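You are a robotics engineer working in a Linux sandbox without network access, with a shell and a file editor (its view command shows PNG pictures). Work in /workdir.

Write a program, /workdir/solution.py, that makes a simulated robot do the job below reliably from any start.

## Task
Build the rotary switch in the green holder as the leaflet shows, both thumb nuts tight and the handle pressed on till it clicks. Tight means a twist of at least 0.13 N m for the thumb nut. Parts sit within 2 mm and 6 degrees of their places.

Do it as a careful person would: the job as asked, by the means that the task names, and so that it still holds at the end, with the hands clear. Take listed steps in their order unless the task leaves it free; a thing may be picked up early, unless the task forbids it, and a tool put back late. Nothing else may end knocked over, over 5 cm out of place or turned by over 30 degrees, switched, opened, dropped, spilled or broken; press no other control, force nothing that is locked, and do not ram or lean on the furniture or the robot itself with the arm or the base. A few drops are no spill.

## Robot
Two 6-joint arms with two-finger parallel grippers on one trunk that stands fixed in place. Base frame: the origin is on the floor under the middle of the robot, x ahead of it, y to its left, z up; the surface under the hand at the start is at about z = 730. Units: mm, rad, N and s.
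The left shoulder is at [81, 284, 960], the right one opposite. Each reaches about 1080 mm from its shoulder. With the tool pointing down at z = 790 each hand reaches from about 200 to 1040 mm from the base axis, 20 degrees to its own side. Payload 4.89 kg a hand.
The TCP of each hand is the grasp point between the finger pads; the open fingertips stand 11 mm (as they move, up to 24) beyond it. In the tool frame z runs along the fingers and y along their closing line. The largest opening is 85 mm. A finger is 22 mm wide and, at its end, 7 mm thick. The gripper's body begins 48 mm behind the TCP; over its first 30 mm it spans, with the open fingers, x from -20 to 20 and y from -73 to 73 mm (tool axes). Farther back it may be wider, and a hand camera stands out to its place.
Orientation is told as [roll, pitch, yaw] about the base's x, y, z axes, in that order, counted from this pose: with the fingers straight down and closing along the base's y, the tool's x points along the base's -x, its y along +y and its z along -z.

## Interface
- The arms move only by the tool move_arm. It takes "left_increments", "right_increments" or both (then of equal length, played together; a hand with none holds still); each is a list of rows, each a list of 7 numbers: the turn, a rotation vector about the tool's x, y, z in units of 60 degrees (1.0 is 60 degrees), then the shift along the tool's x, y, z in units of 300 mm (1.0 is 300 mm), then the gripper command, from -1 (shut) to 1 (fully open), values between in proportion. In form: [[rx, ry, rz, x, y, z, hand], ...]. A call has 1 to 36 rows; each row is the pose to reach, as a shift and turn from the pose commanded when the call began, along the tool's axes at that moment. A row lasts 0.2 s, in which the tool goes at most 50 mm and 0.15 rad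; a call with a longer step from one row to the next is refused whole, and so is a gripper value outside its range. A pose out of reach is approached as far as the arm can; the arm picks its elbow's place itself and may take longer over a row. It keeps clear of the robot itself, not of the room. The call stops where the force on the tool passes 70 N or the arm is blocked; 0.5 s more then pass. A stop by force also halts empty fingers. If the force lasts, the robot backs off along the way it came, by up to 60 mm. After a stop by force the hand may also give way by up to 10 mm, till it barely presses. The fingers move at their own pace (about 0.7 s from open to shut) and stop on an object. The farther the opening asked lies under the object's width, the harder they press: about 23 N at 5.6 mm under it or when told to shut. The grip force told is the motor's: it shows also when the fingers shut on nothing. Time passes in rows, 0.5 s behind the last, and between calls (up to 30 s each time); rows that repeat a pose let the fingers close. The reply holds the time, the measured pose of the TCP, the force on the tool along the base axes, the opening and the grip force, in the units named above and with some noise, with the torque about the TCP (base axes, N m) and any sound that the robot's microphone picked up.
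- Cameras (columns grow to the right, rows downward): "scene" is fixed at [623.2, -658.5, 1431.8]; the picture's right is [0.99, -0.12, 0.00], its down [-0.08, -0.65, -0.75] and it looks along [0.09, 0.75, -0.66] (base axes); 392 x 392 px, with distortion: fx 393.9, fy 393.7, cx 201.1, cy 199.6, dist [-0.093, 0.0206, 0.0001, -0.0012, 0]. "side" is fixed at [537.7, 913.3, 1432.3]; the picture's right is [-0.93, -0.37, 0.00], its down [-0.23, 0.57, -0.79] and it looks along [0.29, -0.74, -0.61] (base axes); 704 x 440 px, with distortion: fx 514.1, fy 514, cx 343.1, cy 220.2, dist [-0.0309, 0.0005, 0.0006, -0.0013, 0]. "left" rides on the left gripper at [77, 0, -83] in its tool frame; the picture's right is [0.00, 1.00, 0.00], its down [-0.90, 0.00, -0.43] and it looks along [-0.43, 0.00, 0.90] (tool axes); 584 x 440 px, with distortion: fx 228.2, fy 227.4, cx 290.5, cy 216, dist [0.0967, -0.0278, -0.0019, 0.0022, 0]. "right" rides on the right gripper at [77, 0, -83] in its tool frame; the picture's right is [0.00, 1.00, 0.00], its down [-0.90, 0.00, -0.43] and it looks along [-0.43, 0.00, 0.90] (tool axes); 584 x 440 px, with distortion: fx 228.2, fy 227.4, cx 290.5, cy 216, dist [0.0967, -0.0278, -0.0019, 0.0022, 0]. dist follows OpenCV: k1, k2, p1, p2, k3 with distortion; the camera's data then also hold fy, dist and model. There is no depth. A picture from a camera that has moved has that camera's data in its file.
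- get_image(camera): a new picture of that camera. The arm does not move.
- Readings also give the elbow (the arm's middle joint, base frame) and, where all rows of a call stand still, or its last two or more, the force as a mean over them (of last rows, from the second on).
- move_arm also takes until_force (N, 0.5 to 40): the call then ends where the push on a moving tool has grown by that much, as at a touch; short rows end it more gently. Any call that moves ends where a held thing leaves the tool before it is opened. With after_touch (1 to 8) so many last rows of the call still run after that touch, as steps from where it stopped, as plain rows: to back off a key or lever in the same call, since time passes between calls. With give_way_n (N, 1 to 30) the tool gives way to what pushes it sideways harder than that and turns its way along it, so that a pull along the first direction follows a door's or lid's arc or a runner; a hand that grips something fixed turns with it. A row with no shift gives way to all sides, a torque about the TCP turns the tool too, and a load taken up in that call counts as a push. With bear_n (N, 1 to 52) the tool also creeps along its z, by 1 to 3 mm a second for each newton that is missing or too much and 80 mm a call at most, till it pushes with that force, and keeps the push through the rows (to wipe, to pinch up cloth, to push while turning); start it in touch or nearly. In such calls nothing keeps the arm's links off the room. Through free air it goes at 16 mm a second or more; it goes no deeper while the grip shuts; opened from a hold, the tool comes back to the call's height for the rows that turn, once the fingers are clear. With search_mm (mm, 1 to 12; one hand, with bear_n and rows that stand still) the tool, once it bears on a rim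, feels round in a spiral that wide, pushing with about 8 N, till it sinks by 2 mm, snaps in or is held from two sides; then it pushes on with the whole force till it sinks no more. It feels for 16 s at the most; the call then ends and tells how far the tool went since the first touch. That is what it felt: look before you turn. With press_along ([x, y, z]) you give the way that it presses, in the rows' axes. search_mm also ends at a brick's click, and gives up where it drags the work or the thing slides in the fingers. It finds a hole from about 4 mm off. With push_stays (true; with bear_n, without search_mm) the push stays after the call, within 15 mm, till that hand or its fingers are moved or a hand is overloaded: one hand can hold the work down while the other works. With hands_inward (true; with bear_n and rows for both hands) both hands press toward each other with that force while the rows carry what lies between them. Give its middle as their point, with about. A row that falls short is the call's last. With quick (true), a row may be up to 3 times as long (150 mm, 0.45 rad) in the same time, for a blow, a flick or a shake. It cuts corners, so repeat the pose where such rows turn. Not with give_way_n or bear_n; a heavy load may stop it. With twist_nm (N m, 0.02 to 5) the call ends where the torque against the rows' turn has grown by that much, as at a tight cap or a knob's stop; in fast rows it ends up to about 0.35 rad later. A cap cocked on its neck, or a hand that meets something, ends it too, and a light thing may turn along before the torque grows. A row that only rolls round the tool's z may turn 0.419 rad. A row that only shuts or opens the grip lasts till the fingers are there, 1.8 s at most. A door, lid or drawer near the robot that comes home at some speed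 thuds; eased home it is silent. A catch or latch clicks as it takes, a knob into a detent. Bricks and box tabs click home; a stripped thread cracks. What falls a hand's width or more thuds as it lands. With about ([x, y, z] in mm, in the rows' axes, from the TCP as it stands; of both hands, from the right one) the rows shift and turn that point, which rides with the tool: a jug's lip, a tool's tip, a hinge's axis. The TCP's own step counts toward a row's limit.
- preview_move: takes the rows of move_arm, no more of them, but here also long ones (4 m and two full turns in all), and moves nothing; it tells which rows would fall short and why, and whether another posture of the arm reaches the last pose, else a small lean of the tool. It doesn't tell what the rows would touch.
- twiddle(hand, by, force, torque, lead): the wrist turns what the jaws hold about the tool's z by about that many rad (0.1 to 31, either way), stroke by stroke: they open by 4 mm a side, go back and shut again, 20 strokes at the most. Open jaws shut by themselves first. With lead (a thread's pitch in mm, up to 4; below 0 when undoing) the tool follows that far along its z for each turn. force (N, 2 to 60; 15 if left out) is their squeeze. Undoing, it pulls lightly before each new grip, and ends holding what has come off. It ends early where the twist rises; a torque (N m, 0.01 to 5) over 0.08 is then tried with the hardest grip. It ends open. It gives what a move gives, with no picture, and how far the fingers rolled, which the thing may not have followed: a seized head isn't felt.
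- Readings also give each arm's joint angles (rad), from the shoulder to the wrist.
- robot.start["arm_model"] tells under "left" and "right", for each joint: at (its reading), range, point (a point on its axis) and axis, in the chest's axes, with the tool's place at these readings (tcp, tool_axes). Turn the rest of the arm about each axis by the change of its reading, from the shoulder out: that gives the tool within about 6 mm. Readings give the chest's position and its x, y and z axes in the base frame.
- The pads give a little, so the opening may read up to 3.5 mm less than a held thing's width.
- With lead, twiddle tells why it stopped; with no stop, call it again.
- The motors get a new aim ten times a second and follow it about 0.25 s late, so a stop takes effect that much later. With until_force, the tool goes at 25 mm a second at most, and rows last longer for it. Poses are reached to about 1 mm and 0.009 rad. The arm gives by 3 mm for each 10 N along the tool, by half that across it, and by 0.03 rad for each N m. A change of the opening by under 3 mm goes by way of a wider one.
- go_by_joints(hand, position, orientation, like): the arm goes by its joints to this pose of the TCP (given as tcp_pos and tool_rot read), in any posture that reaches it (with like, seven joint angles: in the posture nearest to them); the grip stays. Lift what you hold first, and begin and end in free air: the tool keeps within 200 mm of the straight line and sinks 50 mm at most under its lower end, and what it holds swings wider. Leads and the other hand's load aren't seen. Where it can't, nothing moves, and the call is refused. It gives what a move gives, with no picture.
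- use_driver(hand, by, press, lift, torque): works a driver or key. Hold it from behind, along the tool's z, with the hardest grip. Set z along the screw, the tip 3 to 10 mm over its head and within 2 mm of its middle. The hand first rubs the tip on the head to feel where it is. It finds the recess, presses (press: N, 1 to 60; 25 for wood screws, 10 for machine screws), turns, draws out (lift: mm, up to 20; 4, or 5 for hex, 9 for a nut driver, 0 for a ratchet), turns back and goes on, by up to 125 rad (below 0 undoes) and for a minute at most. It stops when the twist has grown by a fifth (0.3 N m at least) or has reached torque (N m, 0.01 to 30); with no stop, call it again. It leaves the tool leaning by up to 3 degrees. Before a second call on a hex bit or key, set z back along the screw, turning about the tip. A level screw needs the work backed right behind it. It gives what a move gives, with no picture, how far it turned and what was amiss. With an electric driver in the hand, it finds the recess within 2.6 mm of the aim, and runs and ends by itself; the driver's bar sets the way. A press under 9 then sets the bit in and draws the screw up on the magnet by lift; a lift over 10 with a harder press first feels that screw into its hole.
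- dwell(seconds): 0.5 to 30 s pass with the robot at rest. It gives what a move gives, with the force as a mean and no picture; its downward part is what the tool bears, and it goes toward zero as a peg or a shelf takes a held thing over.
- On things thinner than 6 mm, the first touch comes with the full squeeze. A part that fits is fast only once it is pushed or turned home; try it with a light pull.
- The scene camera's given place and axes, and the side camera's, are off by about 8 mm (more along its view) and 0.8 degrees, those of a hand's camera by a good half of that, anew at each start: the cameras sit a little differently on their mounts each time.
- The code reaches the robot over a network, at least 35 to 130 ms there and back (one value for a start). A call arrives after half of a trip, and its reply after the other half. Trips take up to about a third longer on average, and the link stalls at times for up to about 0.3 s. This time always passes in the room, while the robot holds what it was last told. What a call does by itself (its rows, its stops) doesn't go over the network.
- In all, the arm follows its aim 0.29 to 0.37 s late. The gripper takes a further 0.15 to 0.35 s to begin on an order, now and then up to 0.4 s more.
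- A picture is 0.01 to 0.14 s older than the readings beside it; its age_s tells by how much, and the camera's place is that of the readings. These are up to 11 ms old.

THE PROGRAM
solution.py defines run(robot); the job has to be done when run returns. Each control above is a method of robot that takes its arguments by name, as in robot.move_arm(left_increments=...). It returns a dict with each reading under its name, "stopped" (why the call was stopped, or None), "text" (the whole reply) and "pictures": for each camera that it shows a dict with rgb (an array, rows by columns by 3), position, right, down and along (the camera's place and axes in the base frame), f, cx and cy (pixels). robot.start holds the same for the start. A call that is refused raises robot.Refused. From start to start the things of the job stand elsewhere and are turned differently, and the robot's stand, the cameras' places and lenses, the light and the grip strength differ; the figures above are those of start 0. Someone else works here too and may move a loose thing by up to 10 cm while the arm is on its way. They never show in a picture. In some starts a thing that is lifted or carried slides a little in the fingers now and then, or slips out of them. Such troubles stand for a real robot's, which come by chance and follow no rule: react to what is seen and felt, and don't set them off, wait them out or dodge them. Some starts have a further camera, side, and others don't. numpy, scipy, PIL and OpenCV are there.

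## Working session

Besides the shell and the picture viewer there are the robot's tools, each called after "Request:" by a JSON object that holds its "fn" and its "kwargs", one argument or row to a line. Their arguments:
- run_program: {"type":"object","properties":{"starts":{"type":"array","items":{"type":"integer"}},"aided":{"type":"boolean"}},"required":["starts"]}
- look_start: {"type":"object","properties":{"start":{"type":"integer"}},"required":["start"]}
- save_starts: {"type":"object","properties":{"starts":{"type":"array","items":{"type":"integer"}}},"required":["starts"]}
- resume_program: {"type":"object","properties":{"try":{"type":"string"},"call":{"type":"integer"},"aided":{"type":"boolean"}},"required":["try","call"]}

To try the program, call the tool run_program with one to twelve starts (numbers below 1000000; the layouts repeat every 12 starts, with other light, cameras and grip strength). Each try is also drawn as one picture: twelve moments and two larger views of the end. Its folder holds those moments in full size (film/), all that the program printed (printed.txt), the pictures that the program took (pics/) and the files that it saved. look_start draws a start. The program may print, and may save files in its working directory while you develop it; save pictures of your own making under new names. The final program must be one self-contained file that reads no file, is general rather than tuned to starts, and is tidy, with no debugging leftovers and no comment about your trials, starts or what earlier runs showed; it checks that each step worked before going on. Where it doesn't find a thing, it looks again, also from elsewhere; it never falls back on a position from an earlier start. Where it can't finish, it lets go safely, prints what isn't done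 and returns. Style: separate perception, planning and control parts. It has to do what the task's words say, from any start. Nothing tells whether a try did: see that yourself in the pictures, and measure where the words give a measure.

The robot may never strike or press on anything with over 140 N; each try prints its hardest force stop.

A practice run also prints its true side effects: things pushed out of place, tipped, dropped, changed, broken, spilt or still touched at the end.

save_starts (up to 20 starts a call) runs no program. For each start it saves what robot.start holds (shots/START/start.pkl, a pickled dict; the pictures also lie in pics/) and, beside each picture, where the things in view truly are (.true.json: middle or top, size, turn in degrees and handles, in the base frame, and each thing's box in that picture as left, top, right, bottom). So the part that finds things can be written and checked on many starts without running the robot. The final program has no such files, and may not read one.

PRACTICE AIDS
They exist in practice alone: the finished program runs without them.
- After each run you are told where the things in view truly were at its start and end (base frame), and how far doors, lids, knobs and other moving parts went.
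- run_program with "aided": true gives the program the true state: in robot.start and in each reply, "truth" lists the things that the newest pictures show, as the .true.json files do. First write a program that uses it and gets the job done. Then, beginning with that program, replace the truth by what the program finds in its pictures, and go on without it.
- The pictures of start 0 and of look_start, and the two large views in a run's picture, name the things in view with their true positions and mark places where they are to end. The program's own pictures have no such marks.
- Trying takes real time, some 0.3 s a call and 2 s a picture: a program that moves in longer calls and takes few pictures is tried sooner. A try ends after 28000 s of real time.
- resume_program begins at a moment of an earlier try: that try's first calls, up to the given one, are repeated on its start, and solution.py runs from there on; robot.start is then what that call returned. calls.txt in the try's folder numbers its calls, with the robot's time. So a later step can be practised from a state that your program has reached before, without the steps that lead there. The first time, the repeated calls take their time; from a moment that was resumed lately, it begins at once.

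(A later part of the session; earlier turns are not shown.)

```bash
cd /workdir; ls; wc -l src/*.py; ls dev; cat src/a_head.py src/b_geometry.py src/c_kit.py
```

```text
data
dev
pics
runs
shots
solution.py
src
start0
tmp
    14 src/a_head.py
   157 src/b_geometry.py
   371 src/c_kit.py
   546 src/d_perception.py
    73 src/e_bench.py
   349 src/f_planning.py
   199 src/g_control.py
   428 src/h_job.py
  2137 total
build.py
cam.py
drops.py
e1.py
e2.py
e3.py
e4.py
ed.py
hl.sh
lg.sh
lib.py
m1.py
m2.py
meas.py
mini.py
mosaic.py
off.py
sheet.py
show.py
t_bench.py
t_br.py
t_cal.py
t_dims.py
t_fall.py
t_find.py
t_find2.py
t_leaf.py
t_map.py
t_p1.py
t_parts.py
t_plan.py
t_tmp.py
truth.py
x_collect.py
x_common.py
x_drop.py
x_log.py
x_mech.py
x_nut.py
x_r2.py
x_r3.py
x_r4.py
x_r5.py
x_r6.py
x_slip.py
"""Builds the rotary switch in the green holder, step by step as the leaflet shows.

Sections: geometry, the kit (shapes and steps), perception, planning, control, the job.
Lengths are in mm, angles in rad, forces in N; poses are in the base frame unless named otherwise.
"""
import re
from dataclasses import dataclass
from functools import cached_property
from itertools import islice, product

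import cv2
import numpy as np
from scipy.spatial.transform import Rotation


# ======================================================================================
# Geometry
# ======================================================================================

UP = np.array([0.0, 0.0, 1.0])
FINGERS_DOWN = np.diag([-1.0, 1.0, -1.0])
QUARTER = np.pi / 2


def turn(vector):
    """Rotation matrix of a rotation vector."""
    return cv2.Rodrigues(np.asarray(vector, float))[0]


def turn_vector(matrix):
    return Rotation.from_matrix(matrix).as_rotvec()


def about_z(angle):
    c, s = np.cos(angle), np.sin(angle)
    return np.array([[c, -s, 0.0], [s, c, 0.0], [0.0, 0.0, 1.0]])


def wrap(angle, period=2 * np.pi):
    return (angle + period / 2) % period - period / 2


def norm(vectors):
    return np.linalg.norm(vectors, axis=-1)


def unit(vectors):
    return vectors / np.maximum(norm(vectors), 1e-9)[..., None]


class Pose:
    """A rigid placement: position p and axes R (as columns)."""

    def __init__(self, p=(0, 0, 0), R=None):
        self.p = np.array(p, float)
        self.R = np.eye(3) if R is None else R

    @staticmethod
    def upright(x, y, z, yaw=0.0):
        return Pose((x, y, z), about_z(yaw))

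    def __matmul__(self, other):
        return Pose(self.p + self.R @ other.p, self.R @ other.R)

    def inverse(self):
        return Pose(-self.R.T @ self.p, self.R.T)

    def apply(self, points):
        return np.asarray(points) @ self.R.T + self.p

    def local(self, points):
        return (np.asarray(points) - self.p) @ self.R

    def shifted(self, by):
        return Pose(self.p + by, self.R)

    def raised(self, by):
        return self.shifted(UP * by)

    def at_height(self, z):
        return self.raised(z - self.p[2])

    def spun(self, angle, pivot):
        """Turned about the upright line through the pivot."""
        spin = about_z(angle)
        return Pose(pivot + spin @ (self.p - pivot), spin @ self.R)

    @property
    def yaw(self):
        return np.arctan2(self.R[1, 0], self.R[0, 0])

    @property
    def tilt(self):
        return np.arccos(np.clip(self.R[2, 2], -1, 1))


def distance_between(a, b):
    """The level distance between two poses."""
    return norm((a.p - b.p)[:2])


def close_to(a, b, distance, angle):
    return norm(a.p - b.p) < distance and norm(turn_vector(a.R.T @ b.R)) < angle


def mean_pose(poses):
    return Pose(np.mean([p.p for p in poses], 0), Rotation.from_matrix([p.R for p in poses]).mean().as_matrix())


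def tool_axes(yaw, lean=(0.0, 0.0)):
    """Axes of a tool turned by yaw whose fingers then swing from straight down toward lean (x, y)."""
    return turn((lean[1], -lean[0], 0.0)) @ about_z(yaw) @ FINGERS_DOWN


def yaw_and_lean(axes):
    """The inverse of tool_axes."""
    lean = unit(axes[:2, 2]) * np.arccos(np.clip(-axes[2, 2], -1, 1))
    flat = turn((-lean[1], lean[0], 0.0)) @ axes @ FINGERS_DOWN
    return np.arctan2(flat[1, 0], flat[0, 0]), lean


class Kinematics:
    """Reach and wrist range of one arm, from the arm model that the robot reports."""

    MAX_STRETCH = 0.995
    MIN_STRETCH = 0.3

    def __init__(self, model, chest):
        points = np.array(model['point'], float)
        hinge = np.array(model['axis'][1], float)
        tcp, along = np.array(model['tcp'], float), np.array(model['tool_axes'][2], float)

        def span(a, b):
            return norm(np.cross(b - a, hinge))

        self.shoulder = points[0] + chest
        self.length = span(points[1], points[3]) + span(points[3], points[4])
        self.hand = abs((tcp - points[5]) @ along)
        wrist = tcp - self.hand * along
        self.offset = (wrist - points[0]) @ hinge
        self.knuckle = span(points[4], wrist)
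        self.roll_limit = model['range'][6][1] - 0.1

    def _posture(self, pose):
        wrist = pose.p - self.hand * pose.R[:, 2] - self.shoulder
        distance = max(norm(wrist[:2]), abs(self.offset) + 1)
        heading = np.arctan2(wrist[1], wrist[0]) - np.arcsin(self.offset / distance)
        hinge = np.array([-np.sin(heading), np.cos(heading), 0.0])
        outward = unit(np.cross(pose.R[:, 2], hinge))
        stretch = norm(wrist - self.offset * hinge - self.knuckle * outward) / self.length
        roll = np.arctan2(pose.R[:, 1] @ -outward, pose.R[:, 1] @ np.cross(outward, pose.R[:, 2]))
        return heading, stretch, roll

    def heading(self, pose):
        return self._posture(pose)[0]

    def stretch(self, pose):
        return self._posture(pose)[1]

    def roll(self, pose):
        return self._posture(pose)[2]

    def reaches(self, *poses):
        return all(self.MIN_STRETCH < stretch < self.MAX_STRETCH and abs(roll) < self.roll_limit
                   for _, stretch, roll in map(self._posture, poses))

    def unwound_yaw(self, pose):
        """The tool's yaw, counted so that going evenly between two of them keeps the wrist in range."""
        near = self.heading(pose) + self.roll(pose)
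        return near + wrap(yaw_and_lean(pose.R)[0] - near)


# ======================================================================================
# The hand and the kit
# ======================================================================================

TABLE = 730.0
FULL_GAP = 85.0
CAMERA_TILT = np.arctan2(0.43, 0.9028)
CAMERA_IN_TOOL = Pose((76.9, 0.0, -82.75), np.array([[0, -np.cos(CAMERA_TILT), -np.sin(CAMERA_TILT)],
                                                     [1, 0, 0],
                                                     [0, -np.sin(CAMERA_TILT), np.cos(CAMERA_TILT)]]))


def fingertip(gap):
    """How far the fingertips stand beyond the TCP: they swing on links as the gripper shuts."""
    return np.sqrt(57.5 ** 2 - (37 - (85.4 - gap) / 2) ** 2) - 33


FINGER_BOXES = 5


def hand_boxes(gap):
    """The hand as boxes (low corner, high corner) in the tool frame; each has a mirror image in y."""
    half, tip = gap / 2, fingertip(gap)
    return np.array([
        [(-11, half, tip - 5), (11, half + 7, tip)],
        [(-11, half, tip - 38), (11, half + 13, tip - 5)],
        [(-14, half, tip - 58), (14, half + 31, tip - 38)],
        [(-19.5, 7, -48), (19.5, half + 19, tip - 37)],
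        [(-20, 0, -107), (20, 62 + half * 0.28, -48)],
        [(-58, 0, -150), (40, 40, -85)],
        [(40, 0, -130), (98, 28, -78)],
        [(-60, 0, -310), (60, 60, -150)]], float)


@dataclass(frozen=True)
class Prism:
    """An upright block or, if hollow, a recess. Its plan is a rounded rectangle or (radius None) an ellipse."""
    size: tuple
    span: tuple
    radius: float | None = 0.0
    at: tuple = (0.0, 0.0)
    hollow: bool = False
    trust: tuple = (1.0, 0.3, 0.6)      # how well its top edge, foot and flanks show in pictures

    def outline(self, spacing):
        """Points round the plan and their outward normals."""
        half = np.array(self.size) / 2
        if self.radius is None:
            angles = np.linspace(0, 2 * np.pi, max(8, int(np.pi * half.sum() / spacing)), endpoint=False)
            circle = np.c_[np.cos(angles), np.sin(angles)]
            return circle * half + self.at, unit(circle / half)
        points, normals = [], []
        for quadrant in range(4):
            a, b = half[::-1] if quadrant % 2 else half
            straight = b - max(self.radius, 0.7)
            along = np.linspace(-straight, straight, max(2, int(2 * straight / spacing) + 1))
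            count = int(self.radius * QUARTER / spacing)
            angles = (np.arange(count) + 0.5) / max(count, 1) * QUARTER
            arc = np.c_[np.cos(angles), np.sin(angles)]
            flat = about_z(quadrant * QUARTER)[:2, :2].T
            points += [np.c_[np.full(len(along), a), along] @ flat, ((a, b) + (arc - 1) * self.radius) @ flat]
            normals += [np.tile(flat[0], (len(along), 1)), arc @ flat]
        return np.concatenate(points) + self.at, np.concatenate(normals)

    def grid(self, step):
        """Points over the top."""
        x, y = (np.arange(-int(s / 2 / step), int(s / 2 / step) + 1) * step + c for s, c in zip(self.size, self.at))
        points = np.array([(a, b, self.span[1]) for a, b in product(x, y)])
        return points[self.covers(points)]

    def covers(self, points, margin=0.0):
        """Which points lie within the plan, grown by the margin."""
        x, y = np.abs(points[..., 0] - self.at[0]), np.abs(points[..., 1] - self.at[1])
        a, b = (max(size / 2 + margin, 0.01) for size in self.size)
        if self.radius is None:
            return (x / a) ** 2 + (y / b) ** 2 <= 1
        r = self.radius
        return np.maximum(x - a + r, 0) ** 2 + np.maximum(y - b + r, 0) ** 2 <= r * r


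def recess(size, span, radius=0.0, at=(0.0, 0.0), floor=0.0, rim=1.0):
    return Prism(size, span, radius, at, True, (rim, floor, 0.0))


def mark(size, z, radius=0.0, at=(0.0, 0.0), trust=1.0):
    """Something flat on a face, which shows by its outline only."""
    return Prism(size, (z - 0.01, z), radius, at, True, (trust, 0.0, 0.0))


class Shape:
    """A thing as prisms in its own frame, whose origin is the middle of its underside.

    Its tips are the turns (about x and y, in degrees) with which it may come to rest after a fall.
    Its anchor is the point by whose colour it is then spotted.
    """

    def __init__(self, name, colour, prisms, symmetry=np.pi, tips=(), anchor=None):
        self.name, self.colour, self.prisms, self.symmetry = name, colour, prisms, symmetry
        self.attitudes = [turn(np.radians([x, y, 0])) for x, y in ((0, 0), *tips)]
        self.blocks = [p for p in prisms if not p.hollow]
        self.height = max(p.span[1] for p in self.blocks)
        self.radius = max(norm(p.outline(1.0)[0]).max() for p in self.blocks)
        self.spacing = float(np.clip(self.radius / 16, 0.9, 3.0))
        rims = [(p, *p.outline(self.spacing), z, trust) for p in prisms
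                for z, trust in zip(p.span[::-1], p.trust) if trust]
        self.rim_points = np.concatenate([np.c_[xy, np.full(len(xy), z)] for _, xy, _, z, _ in rims])
        self.rim_tangents = np.concatenate([np.c_[-n[:, 1], n[:, 0], np.zeros(len(n))] for _, _, n, _, _ in rims])
        self.rim_trust = np.concatenate([np.full(len(xy), trust) for _, xy, _, _, trust in rims])
        self.flanks = [(p, p.outline(0.4)[0]) for p in self.blocks if p.trust[2]]
        self.levels = np.unique([z for p in prisms for z in p.span] + list(np.arange(4.0, self.height, 4.0)))
        self.skin = self._skin()
        self.box = np.array([self.skin.min(0), self.skin.max(0)])
        self.middle = self.box.mean(0)
        self.size = self.box[1] - self.box[0]
        self.anchor = self.middle if anchor is None else np.array(anchor, float)
        self.face = self._face()
        self.girdle = self.skin[np.abs(self.skin[:, 2] - self.anchor[2]) < 4] * (0.8, 0.8, 0) + self.anchor * UP

    @property
    def is_plate(self):
        return self.radius > 25

    def resting_poses(self, place):
        """Its pose in each attitude, with its anchor over the place and its lowest point level with it."""
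        return [Pose(place - (*(axes @ self.anchor)[:2], (self.skin @ axes[2]).min()), axes)
                for axes in self.attitudes]

    def _skin(self):
        """Points over the outside, for keeping clear of it."""
        rings = []
        for block in self.blocks:
            outline = block.outline(3.0)[0]
            for z in np.linspace(*block.span, 2 + int(np.diff(block.span)[0] / (8 if self.is_plate else 4))):
                rings.append(np.c_[outline, np.full(len(outline), z)])
            rings.append(block.grid(8.0))
        return np.concatenate(rings)

    def _face(self):
        """Points on the first block's top, away from edges, where its colour shows."""
        block = self.prisms[0]
        top = block.grid(self.spacing * 1.3)
        keep = block.covers(top, -1.0)
        for other in self.prisms[1:]:
            if other.span[1] >= block.span[1] > other.span[0] - 0.1 and other.span[1] - other.span[0] > 0.1:
                keep &= ~other.covers(top, 1.0)
        return top[keep]

    def solid(self, points, margin=0.0):
        inside = np.zeros(points.shape[:-1], bool)
        for prism in self.prisms:
            grow = -margin if prism.hollow else margin
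            within = (points[..., 2] > prism.span[0]) & (points[..., 2] < prism.span[1]) & prism.covers(points, grow)
            inside = inside & ~within if prism.hollow else inside | within
        return inside

    def hides(self, points, eye, margin=-0.15):
        """Which points this shape hides from the eye; all in its own frame."""
        rays, steepness = unit(eye - points), unit(eye - self.middle)[2]
        levels = np.r_[self.levels - 0.05 * np.sign(steepness), self.levels + 0.4 * np.sign(steepness)]
        lengths = (levels - points[:, 2:]) / np.where(np.abs(rays[:, 2:]) < 1e-3, 1e-3, rays[:, 2:])
        if abs(steepness) < 0.6:
            lengths = np.c_[lengths, np.tile(0.4 * 1.6 ** np.arange(9), (len(points), 1))]
        ahead = (lengths > 0.12) & (lengths < norm(eye - points)[:, None])
        return (self.solid(points[:, None] + lengths[..., None] * rays[:, None], margin) & ahead).any(1)

    def edges(self, eye, up):
        """Points on the edges that show from the eye, their tangents and how far each is trusted."""
        points, tangents, trust = [self.rim_points], [self.rim_tangents], [self.rim_trust]
        for block, outline in self.flanks:
            to_middle, to_outline = np.array(block.at) - eye[:2], outline - eye[:2]
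            if block.covers(eye, 2.0):
                continue
            bearing = np.arctan2(to_outline @ (-to_middle[1], to_middle[0]), to_outline @ to_middle)
            z = np.arange(block.span[0] + 1.5, block.span[1] - 1, self.spacing * (1.5 if up[2] > 0.8 else 1.0))
            for index in (bearing.argmin(), bearing.argmax()):
                points.append(np.c_[np.tile(outline[index], (len(z), 1)), z])
                tangents.append(np.tile(UP, (len(z), 1)))
                trust.append(np.full(len(z), block.trust[2]))
        points, tangents, trust = map(np.concatenate, (points, tangents, trust))
        if up[2] < 0.8:
            trust = np.where(points @ up > (self.skin @ up).min() + 1.5, 1.0, 0.3)
        seen = ~self.hides(points, eye)
        return points[seen], tangents[seen], trust[seen]


@dataclass(eq=False)
class Thing:
    """A shape at a pose, with how strongly the pictures speak for it."""
    shape: Shape
    pose: Pose
    score: float = 1.0

    @property
    def skin(self):
        return self.pose.apply(self.shape.skin)

    @property
    def middle(self):
        return self.pose.apply(self.shape.middle)

    @property
    def footing(self):
        """The point under its anchor that is level with its lowest point."""
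        return np.array([*self.pose.apply(self.shape.anchor)[:2], self.skin[:, 2].min()])

    @property
    def is_upright(self):
        """Whether it stands as the kit was laid out: on the table or, for the spindle, at the height of its stand."""
        level = TABLE + (SPINDLE_IN_STAND.p[2] if self.shape is SPINDLE else 0.0)
        return self.pose.tilt < 0.01 and abs(self.pose.p[2] - level) < 0.1

    def in_line_with(self, seat):
        """Whether it is in the seat or on the straight way down into it."""
        askew = wrap(self.pose.yaw - seat.yaw, self.shape.symmetry) if self.shape.symmetry else 0.0
        return distance_between(self.pose, seat) < 3.5 and self.pose.tilt < 0.3 and abs(askew) < 0.25

    def is_seen_in(self, seat):
        return self.score > 0.3 and self.in_line_with(seat) and self.pose.tilt < 0.1 and norm(self.pose.p - seat.p) < 2.6

    def hides(self, points, eye, margin):
        return self.shape.hides(self.pose.local(points), self.pose.local(eye), margin)

    def covers(self, points, margin=0.0):
        """Which points lie within its plan."""
        if self.pose.tilt > 0.5:
            return norm((np.asarray(points)[..., None, :] - self.skin)[..., :2]).min(-1) < margin + 4
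        return np.any([block.covers(self.pose.local(points), margin) for block in self.shape.blocks], 0)


ROD_OFFSET = 31.0
BRIDGE_OFFSET = 19.0
SIDES = (-1, 1)


def rod_holes(height):
    return [recess((6.1, 6.1), (0, height), None, (s * ROD_OFFSET, 0)) for s in SIDES]


def cam(name, colour, size):
    return Shape(name, colour, [Prism(size, (0, 10.8), None), recess((10.6, 7.6), (0, 10.8), floor=0.02)],
                 tips=[(90, 0) if size[0] > size[1] else (0, 90)])


def screws(at, z):
    return [mark((6.4, 6.4), z + 0.8, None, (x * at[0], y * at[1]), 0.4) for x in SIDES for y in SIDES]


LEAFLET = Shape('leaflet', 'ivory', [Prism((297, 420), (0, 1), at=(148.5, 0), trust=(1, 0, 0))])
LEAFLET_AXES = turn((0, -np.pi / 3, 0))
HOLDER = Shape('holder', 'green', [Prism((124.5, 99.8), (0, 17.8), 5, trust=(1, 0.1, 0.3)),
                                   recess((77, 57), (10, 17.8), floor=0.3), *screws((54.5, 43), 17.8)])
STAND = Shape('spindle stand', 'green', [Prism((55, 45), (0, 21.8), 5), *screws((19.5, 15.5), 21.8)])
LEANING = ((12, 0), (0, 10))
OVERTURNED = ((90, 0), (0, 90), (180, 0))
SPINDLE = Shape('spindle', 'red', [Prism((10, 7), (0, 87.5), trust=(0.5, 0.02, 1.0)),
                                   Prism((10, 7), (80.3, 84.8), trust=(0.3, 0.3, 0.0))],
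                tips=((90, 0), (78, 0), (102, 0), (0, 90)), anchor=(0, 0, 82.5))
REAR_PLATE = Shape('rear plate', 'black', [
    Prism((76, 56), (0, 17.8), 4), recess((10.6, 7.5), (8, 17.8)),
    *[Prism((4.6, 4.6), (17.8, 80.5), None, (s * ROD_OFFSET, 0), trust=(0.2, 0, 0.7)) for s in SIDES]], tips=LEANING)
DECK = Shape('deck', 'ivory', [
    Prism((75.8, 56), (0, 14.9), 3.6), *rod_holes(14.9),
    *[recess((17, 10), (10.5, 14.9), at=(0, s * BRIDGE_OFFSET)) for s in SIDES],
    recess((26, 24.2), (10.5, 14.9), 4), recess((14.8, 12), (0, 10.5), 2)], tips=LEANING + OVERTURNED)
FRONT_PLATE = Shape('front plate', 'black', [
    Prism((76, 55.8), (0, 10.9), 4), *rod_holes(10.9),
    Prism((19.6, 16.8), (10.9, 17), trust=(0.7, 0.2, 0.3)), recess((14, 11), (0, 17), 2)],
    tips=LEANING + OVERTURNED)
MARKING_PLATE = Shape('marking plate', 'yellow', [Prism((40, 52), (0, 7.8), 4), recess((21, 18), (0, 7.8))],
                      tips=((15, 0), (0, 20)))
RED_CAM = cam('red cam', 'red', (23.8, 17))
YELLOW_CAM = cam('yellow cam', 'yellow', (19, 21.8))
BLUE_CAM = cam('blue cam', 'blue', (21.8, 20))
BRIDGE = Shape('bridge', 'contact', [Prism((15.7, 9), (0, 10.6), 1), mark((13.4, 4.6), 11.3, trust=0.8),
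                                     *[mark((3.6, 3.6), 11.6, None, (s * 4.8, 0), 0.3) for s in SIDES]],
               tips=OVERTURNED)
NUT = Shape('thumb nut', 'brass', [Prism((17.2, 17.2), (3.5, 12), None), mark((5, 5), 12.7, None),
                                   Prism((12.6, 12.6), (0, 3.5), None, trust=(0, 0.1, 0.3)),
                                   mark((5, 5), -0.1, None)], 0, tips=((90, 0), (180, 0)))
HANDLE = Shape('handle', 'red', [Prism((37, 11.2), (9.3, 25), 3.5, trust=(1, 0.2, 0.6)),
                                 Prism((25.7, 25.7), (0, 9.3), None, trust=(0.6, 0.3, 0.6))],
               tips=((112, 0), (180, 0), (0, 90)))

SPINDLE_IN_STAND = Pose((0, 0, 4))


@dataclass(frozen=True)
class Grip:
    """How the fingers take a part."""
    along: str              # the part's axis along which they close
    width: float
    tip: float              # height of the fingertips over its underside
    offset: float = 0.0     # of the fingers from its middle, across the closing line
    pivot: float = 10.0     # how far behind the fingertips a pitched hand keeps that offset

    def hold(self, pitch=0.0):
        """The tool's pose in the part's frame, with the fingers pitched about the closing line."""
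        yaw = QUARTER if self.along == 'x' else 0.0
        across = about_z(yaw)[:, 0]
        axes = tool_axes(yaw, across[:2] * pitch)
        tips = across * (self.offset + self.pivot * np.sin(pitch)) + UP * (self.tip + 11 * abs(np.sin(pitch)))
        return Pose(tips - axes[:, 2] * fingertip(self.width), axes)


FITTING_GRIPS = {       # these leave the fingers room where the part goes
    REAR_PLATE: [Grip('y', 56, 9.5, pivot=52)],
    SPINDLE: [Grip('x', 10, 66)],
    DECK: [Grip('y', 56, 8.5)],
    RED_CAM: [Grip('y', 17, 5.5)],
    YELLOW_CAM: [Grip('x', 19, 5.5), Grip('y', 21.8, 5.5)],
    BLUE_CAM: [Grip('y', 20, 5.5)],
    BRIDGE: [Grip('x', 16, 5.5, -6.5), Grip('x', 16, 5.5, 6.5)],
    FRONT_PLATE: [Grip('y', 56, 3)],
    NUT: [Grip('y', 17.2, 1.8)],
    MARKING_PLATE: [Grip('y', 52, 2)],
    HANDLE: [Grip('y', 13.0, 11.5)]}


def shifting_grips(shape):
    """Grips that will do for moving a part to another place on the table."""
    if shape in (REAR_PLATE, NUT):
        return FITTING_GRIPS[shape]
    if shape is HANDLE:
        return [*FITTING_GRIPS[shape], Grip('x', 37.5, 13)]
    block = shape.blocks[0]
    tip = max(2.0, block.span[0] + 2, block.span[1] - 12)
    return [Grip('y', block.size[1], tip), Grip('x', block.size[0], tip)]


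@dataclass(frozen=True)
class Step:
    """One part of the leaflet. Its seat is in the holder's frame, whose x runs along the line of the rods."""
    name: str
    shape: Shape
    seat: Pose
    entry: float        # the height of its underside at which it first meets the others

    @property
    def end(self):
        """Its place in the finished switch: a nut runs on down from its seat."""
        return self.seat.at_height(PLATE_TOP) if self.shape is NUT else self.seat

    @property
    def waiting_height(self):
        """Where it is held for a last look before it goes down."""
        return (self.entry if self.shape in (REAR_PLATE, SPINDLE) else SPINDLE_TOP) + 9


SPINDLE_TOP = 103.0
ROD_TOP = 91.0
PLATE_TOP = 84.0
THREAD_START = 88.5         # a nut's underside when it rests on the rod's end
NUT_PITCH = 0.8


def leaflet_steps():
    def step(name, shape, entry, x=0.0, y=0.0, z=0.0, yaw=0.0):
        return Step(name, shape, Pose.upright(x, y, z, yaw), entry)

    steps = [step('rear plate', REAR_PLATE, HOLDER.height, z=10), step('spindle', SPINDLE, 28, z=15)]
    for level, shape in enumerate((RED_CAM, YELLOW_CAM, BLUE_CAM)):
        z = 28 + 15 * level
        steps += [step(f'deck {level + 1}', DECK, SPINDLE_TOP, z=z), step(shape.name, shape, SPINDLE_TOP, z=z + 10.5)]
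        steps += [step(f'bridge {2 * level + n + 1}', BRIDGE, z + 15, y=side * BRIDGE_OFFSET, z=z + 10.5)
                  for n, side in enumerate(SIDES)]
    steps.append(step('front plate', FRONT_PLATE, SPINDLE_TOP, z=73))
    steps += [step(f'thumb nut {n + 1}', NUT, ROD_TOP, x=side * ROD_OFFSET, z=THREAD_START)
              for n, side in enumerate(SIDES)]
    return steps + [step('marking plate', MARKING_PLATE, SPINDLE_TOP, z=PLATE_TOP),
                    step('handle', HANDLE, SPINDLE_TOP, z=93, yaw=QUARTER)]
```

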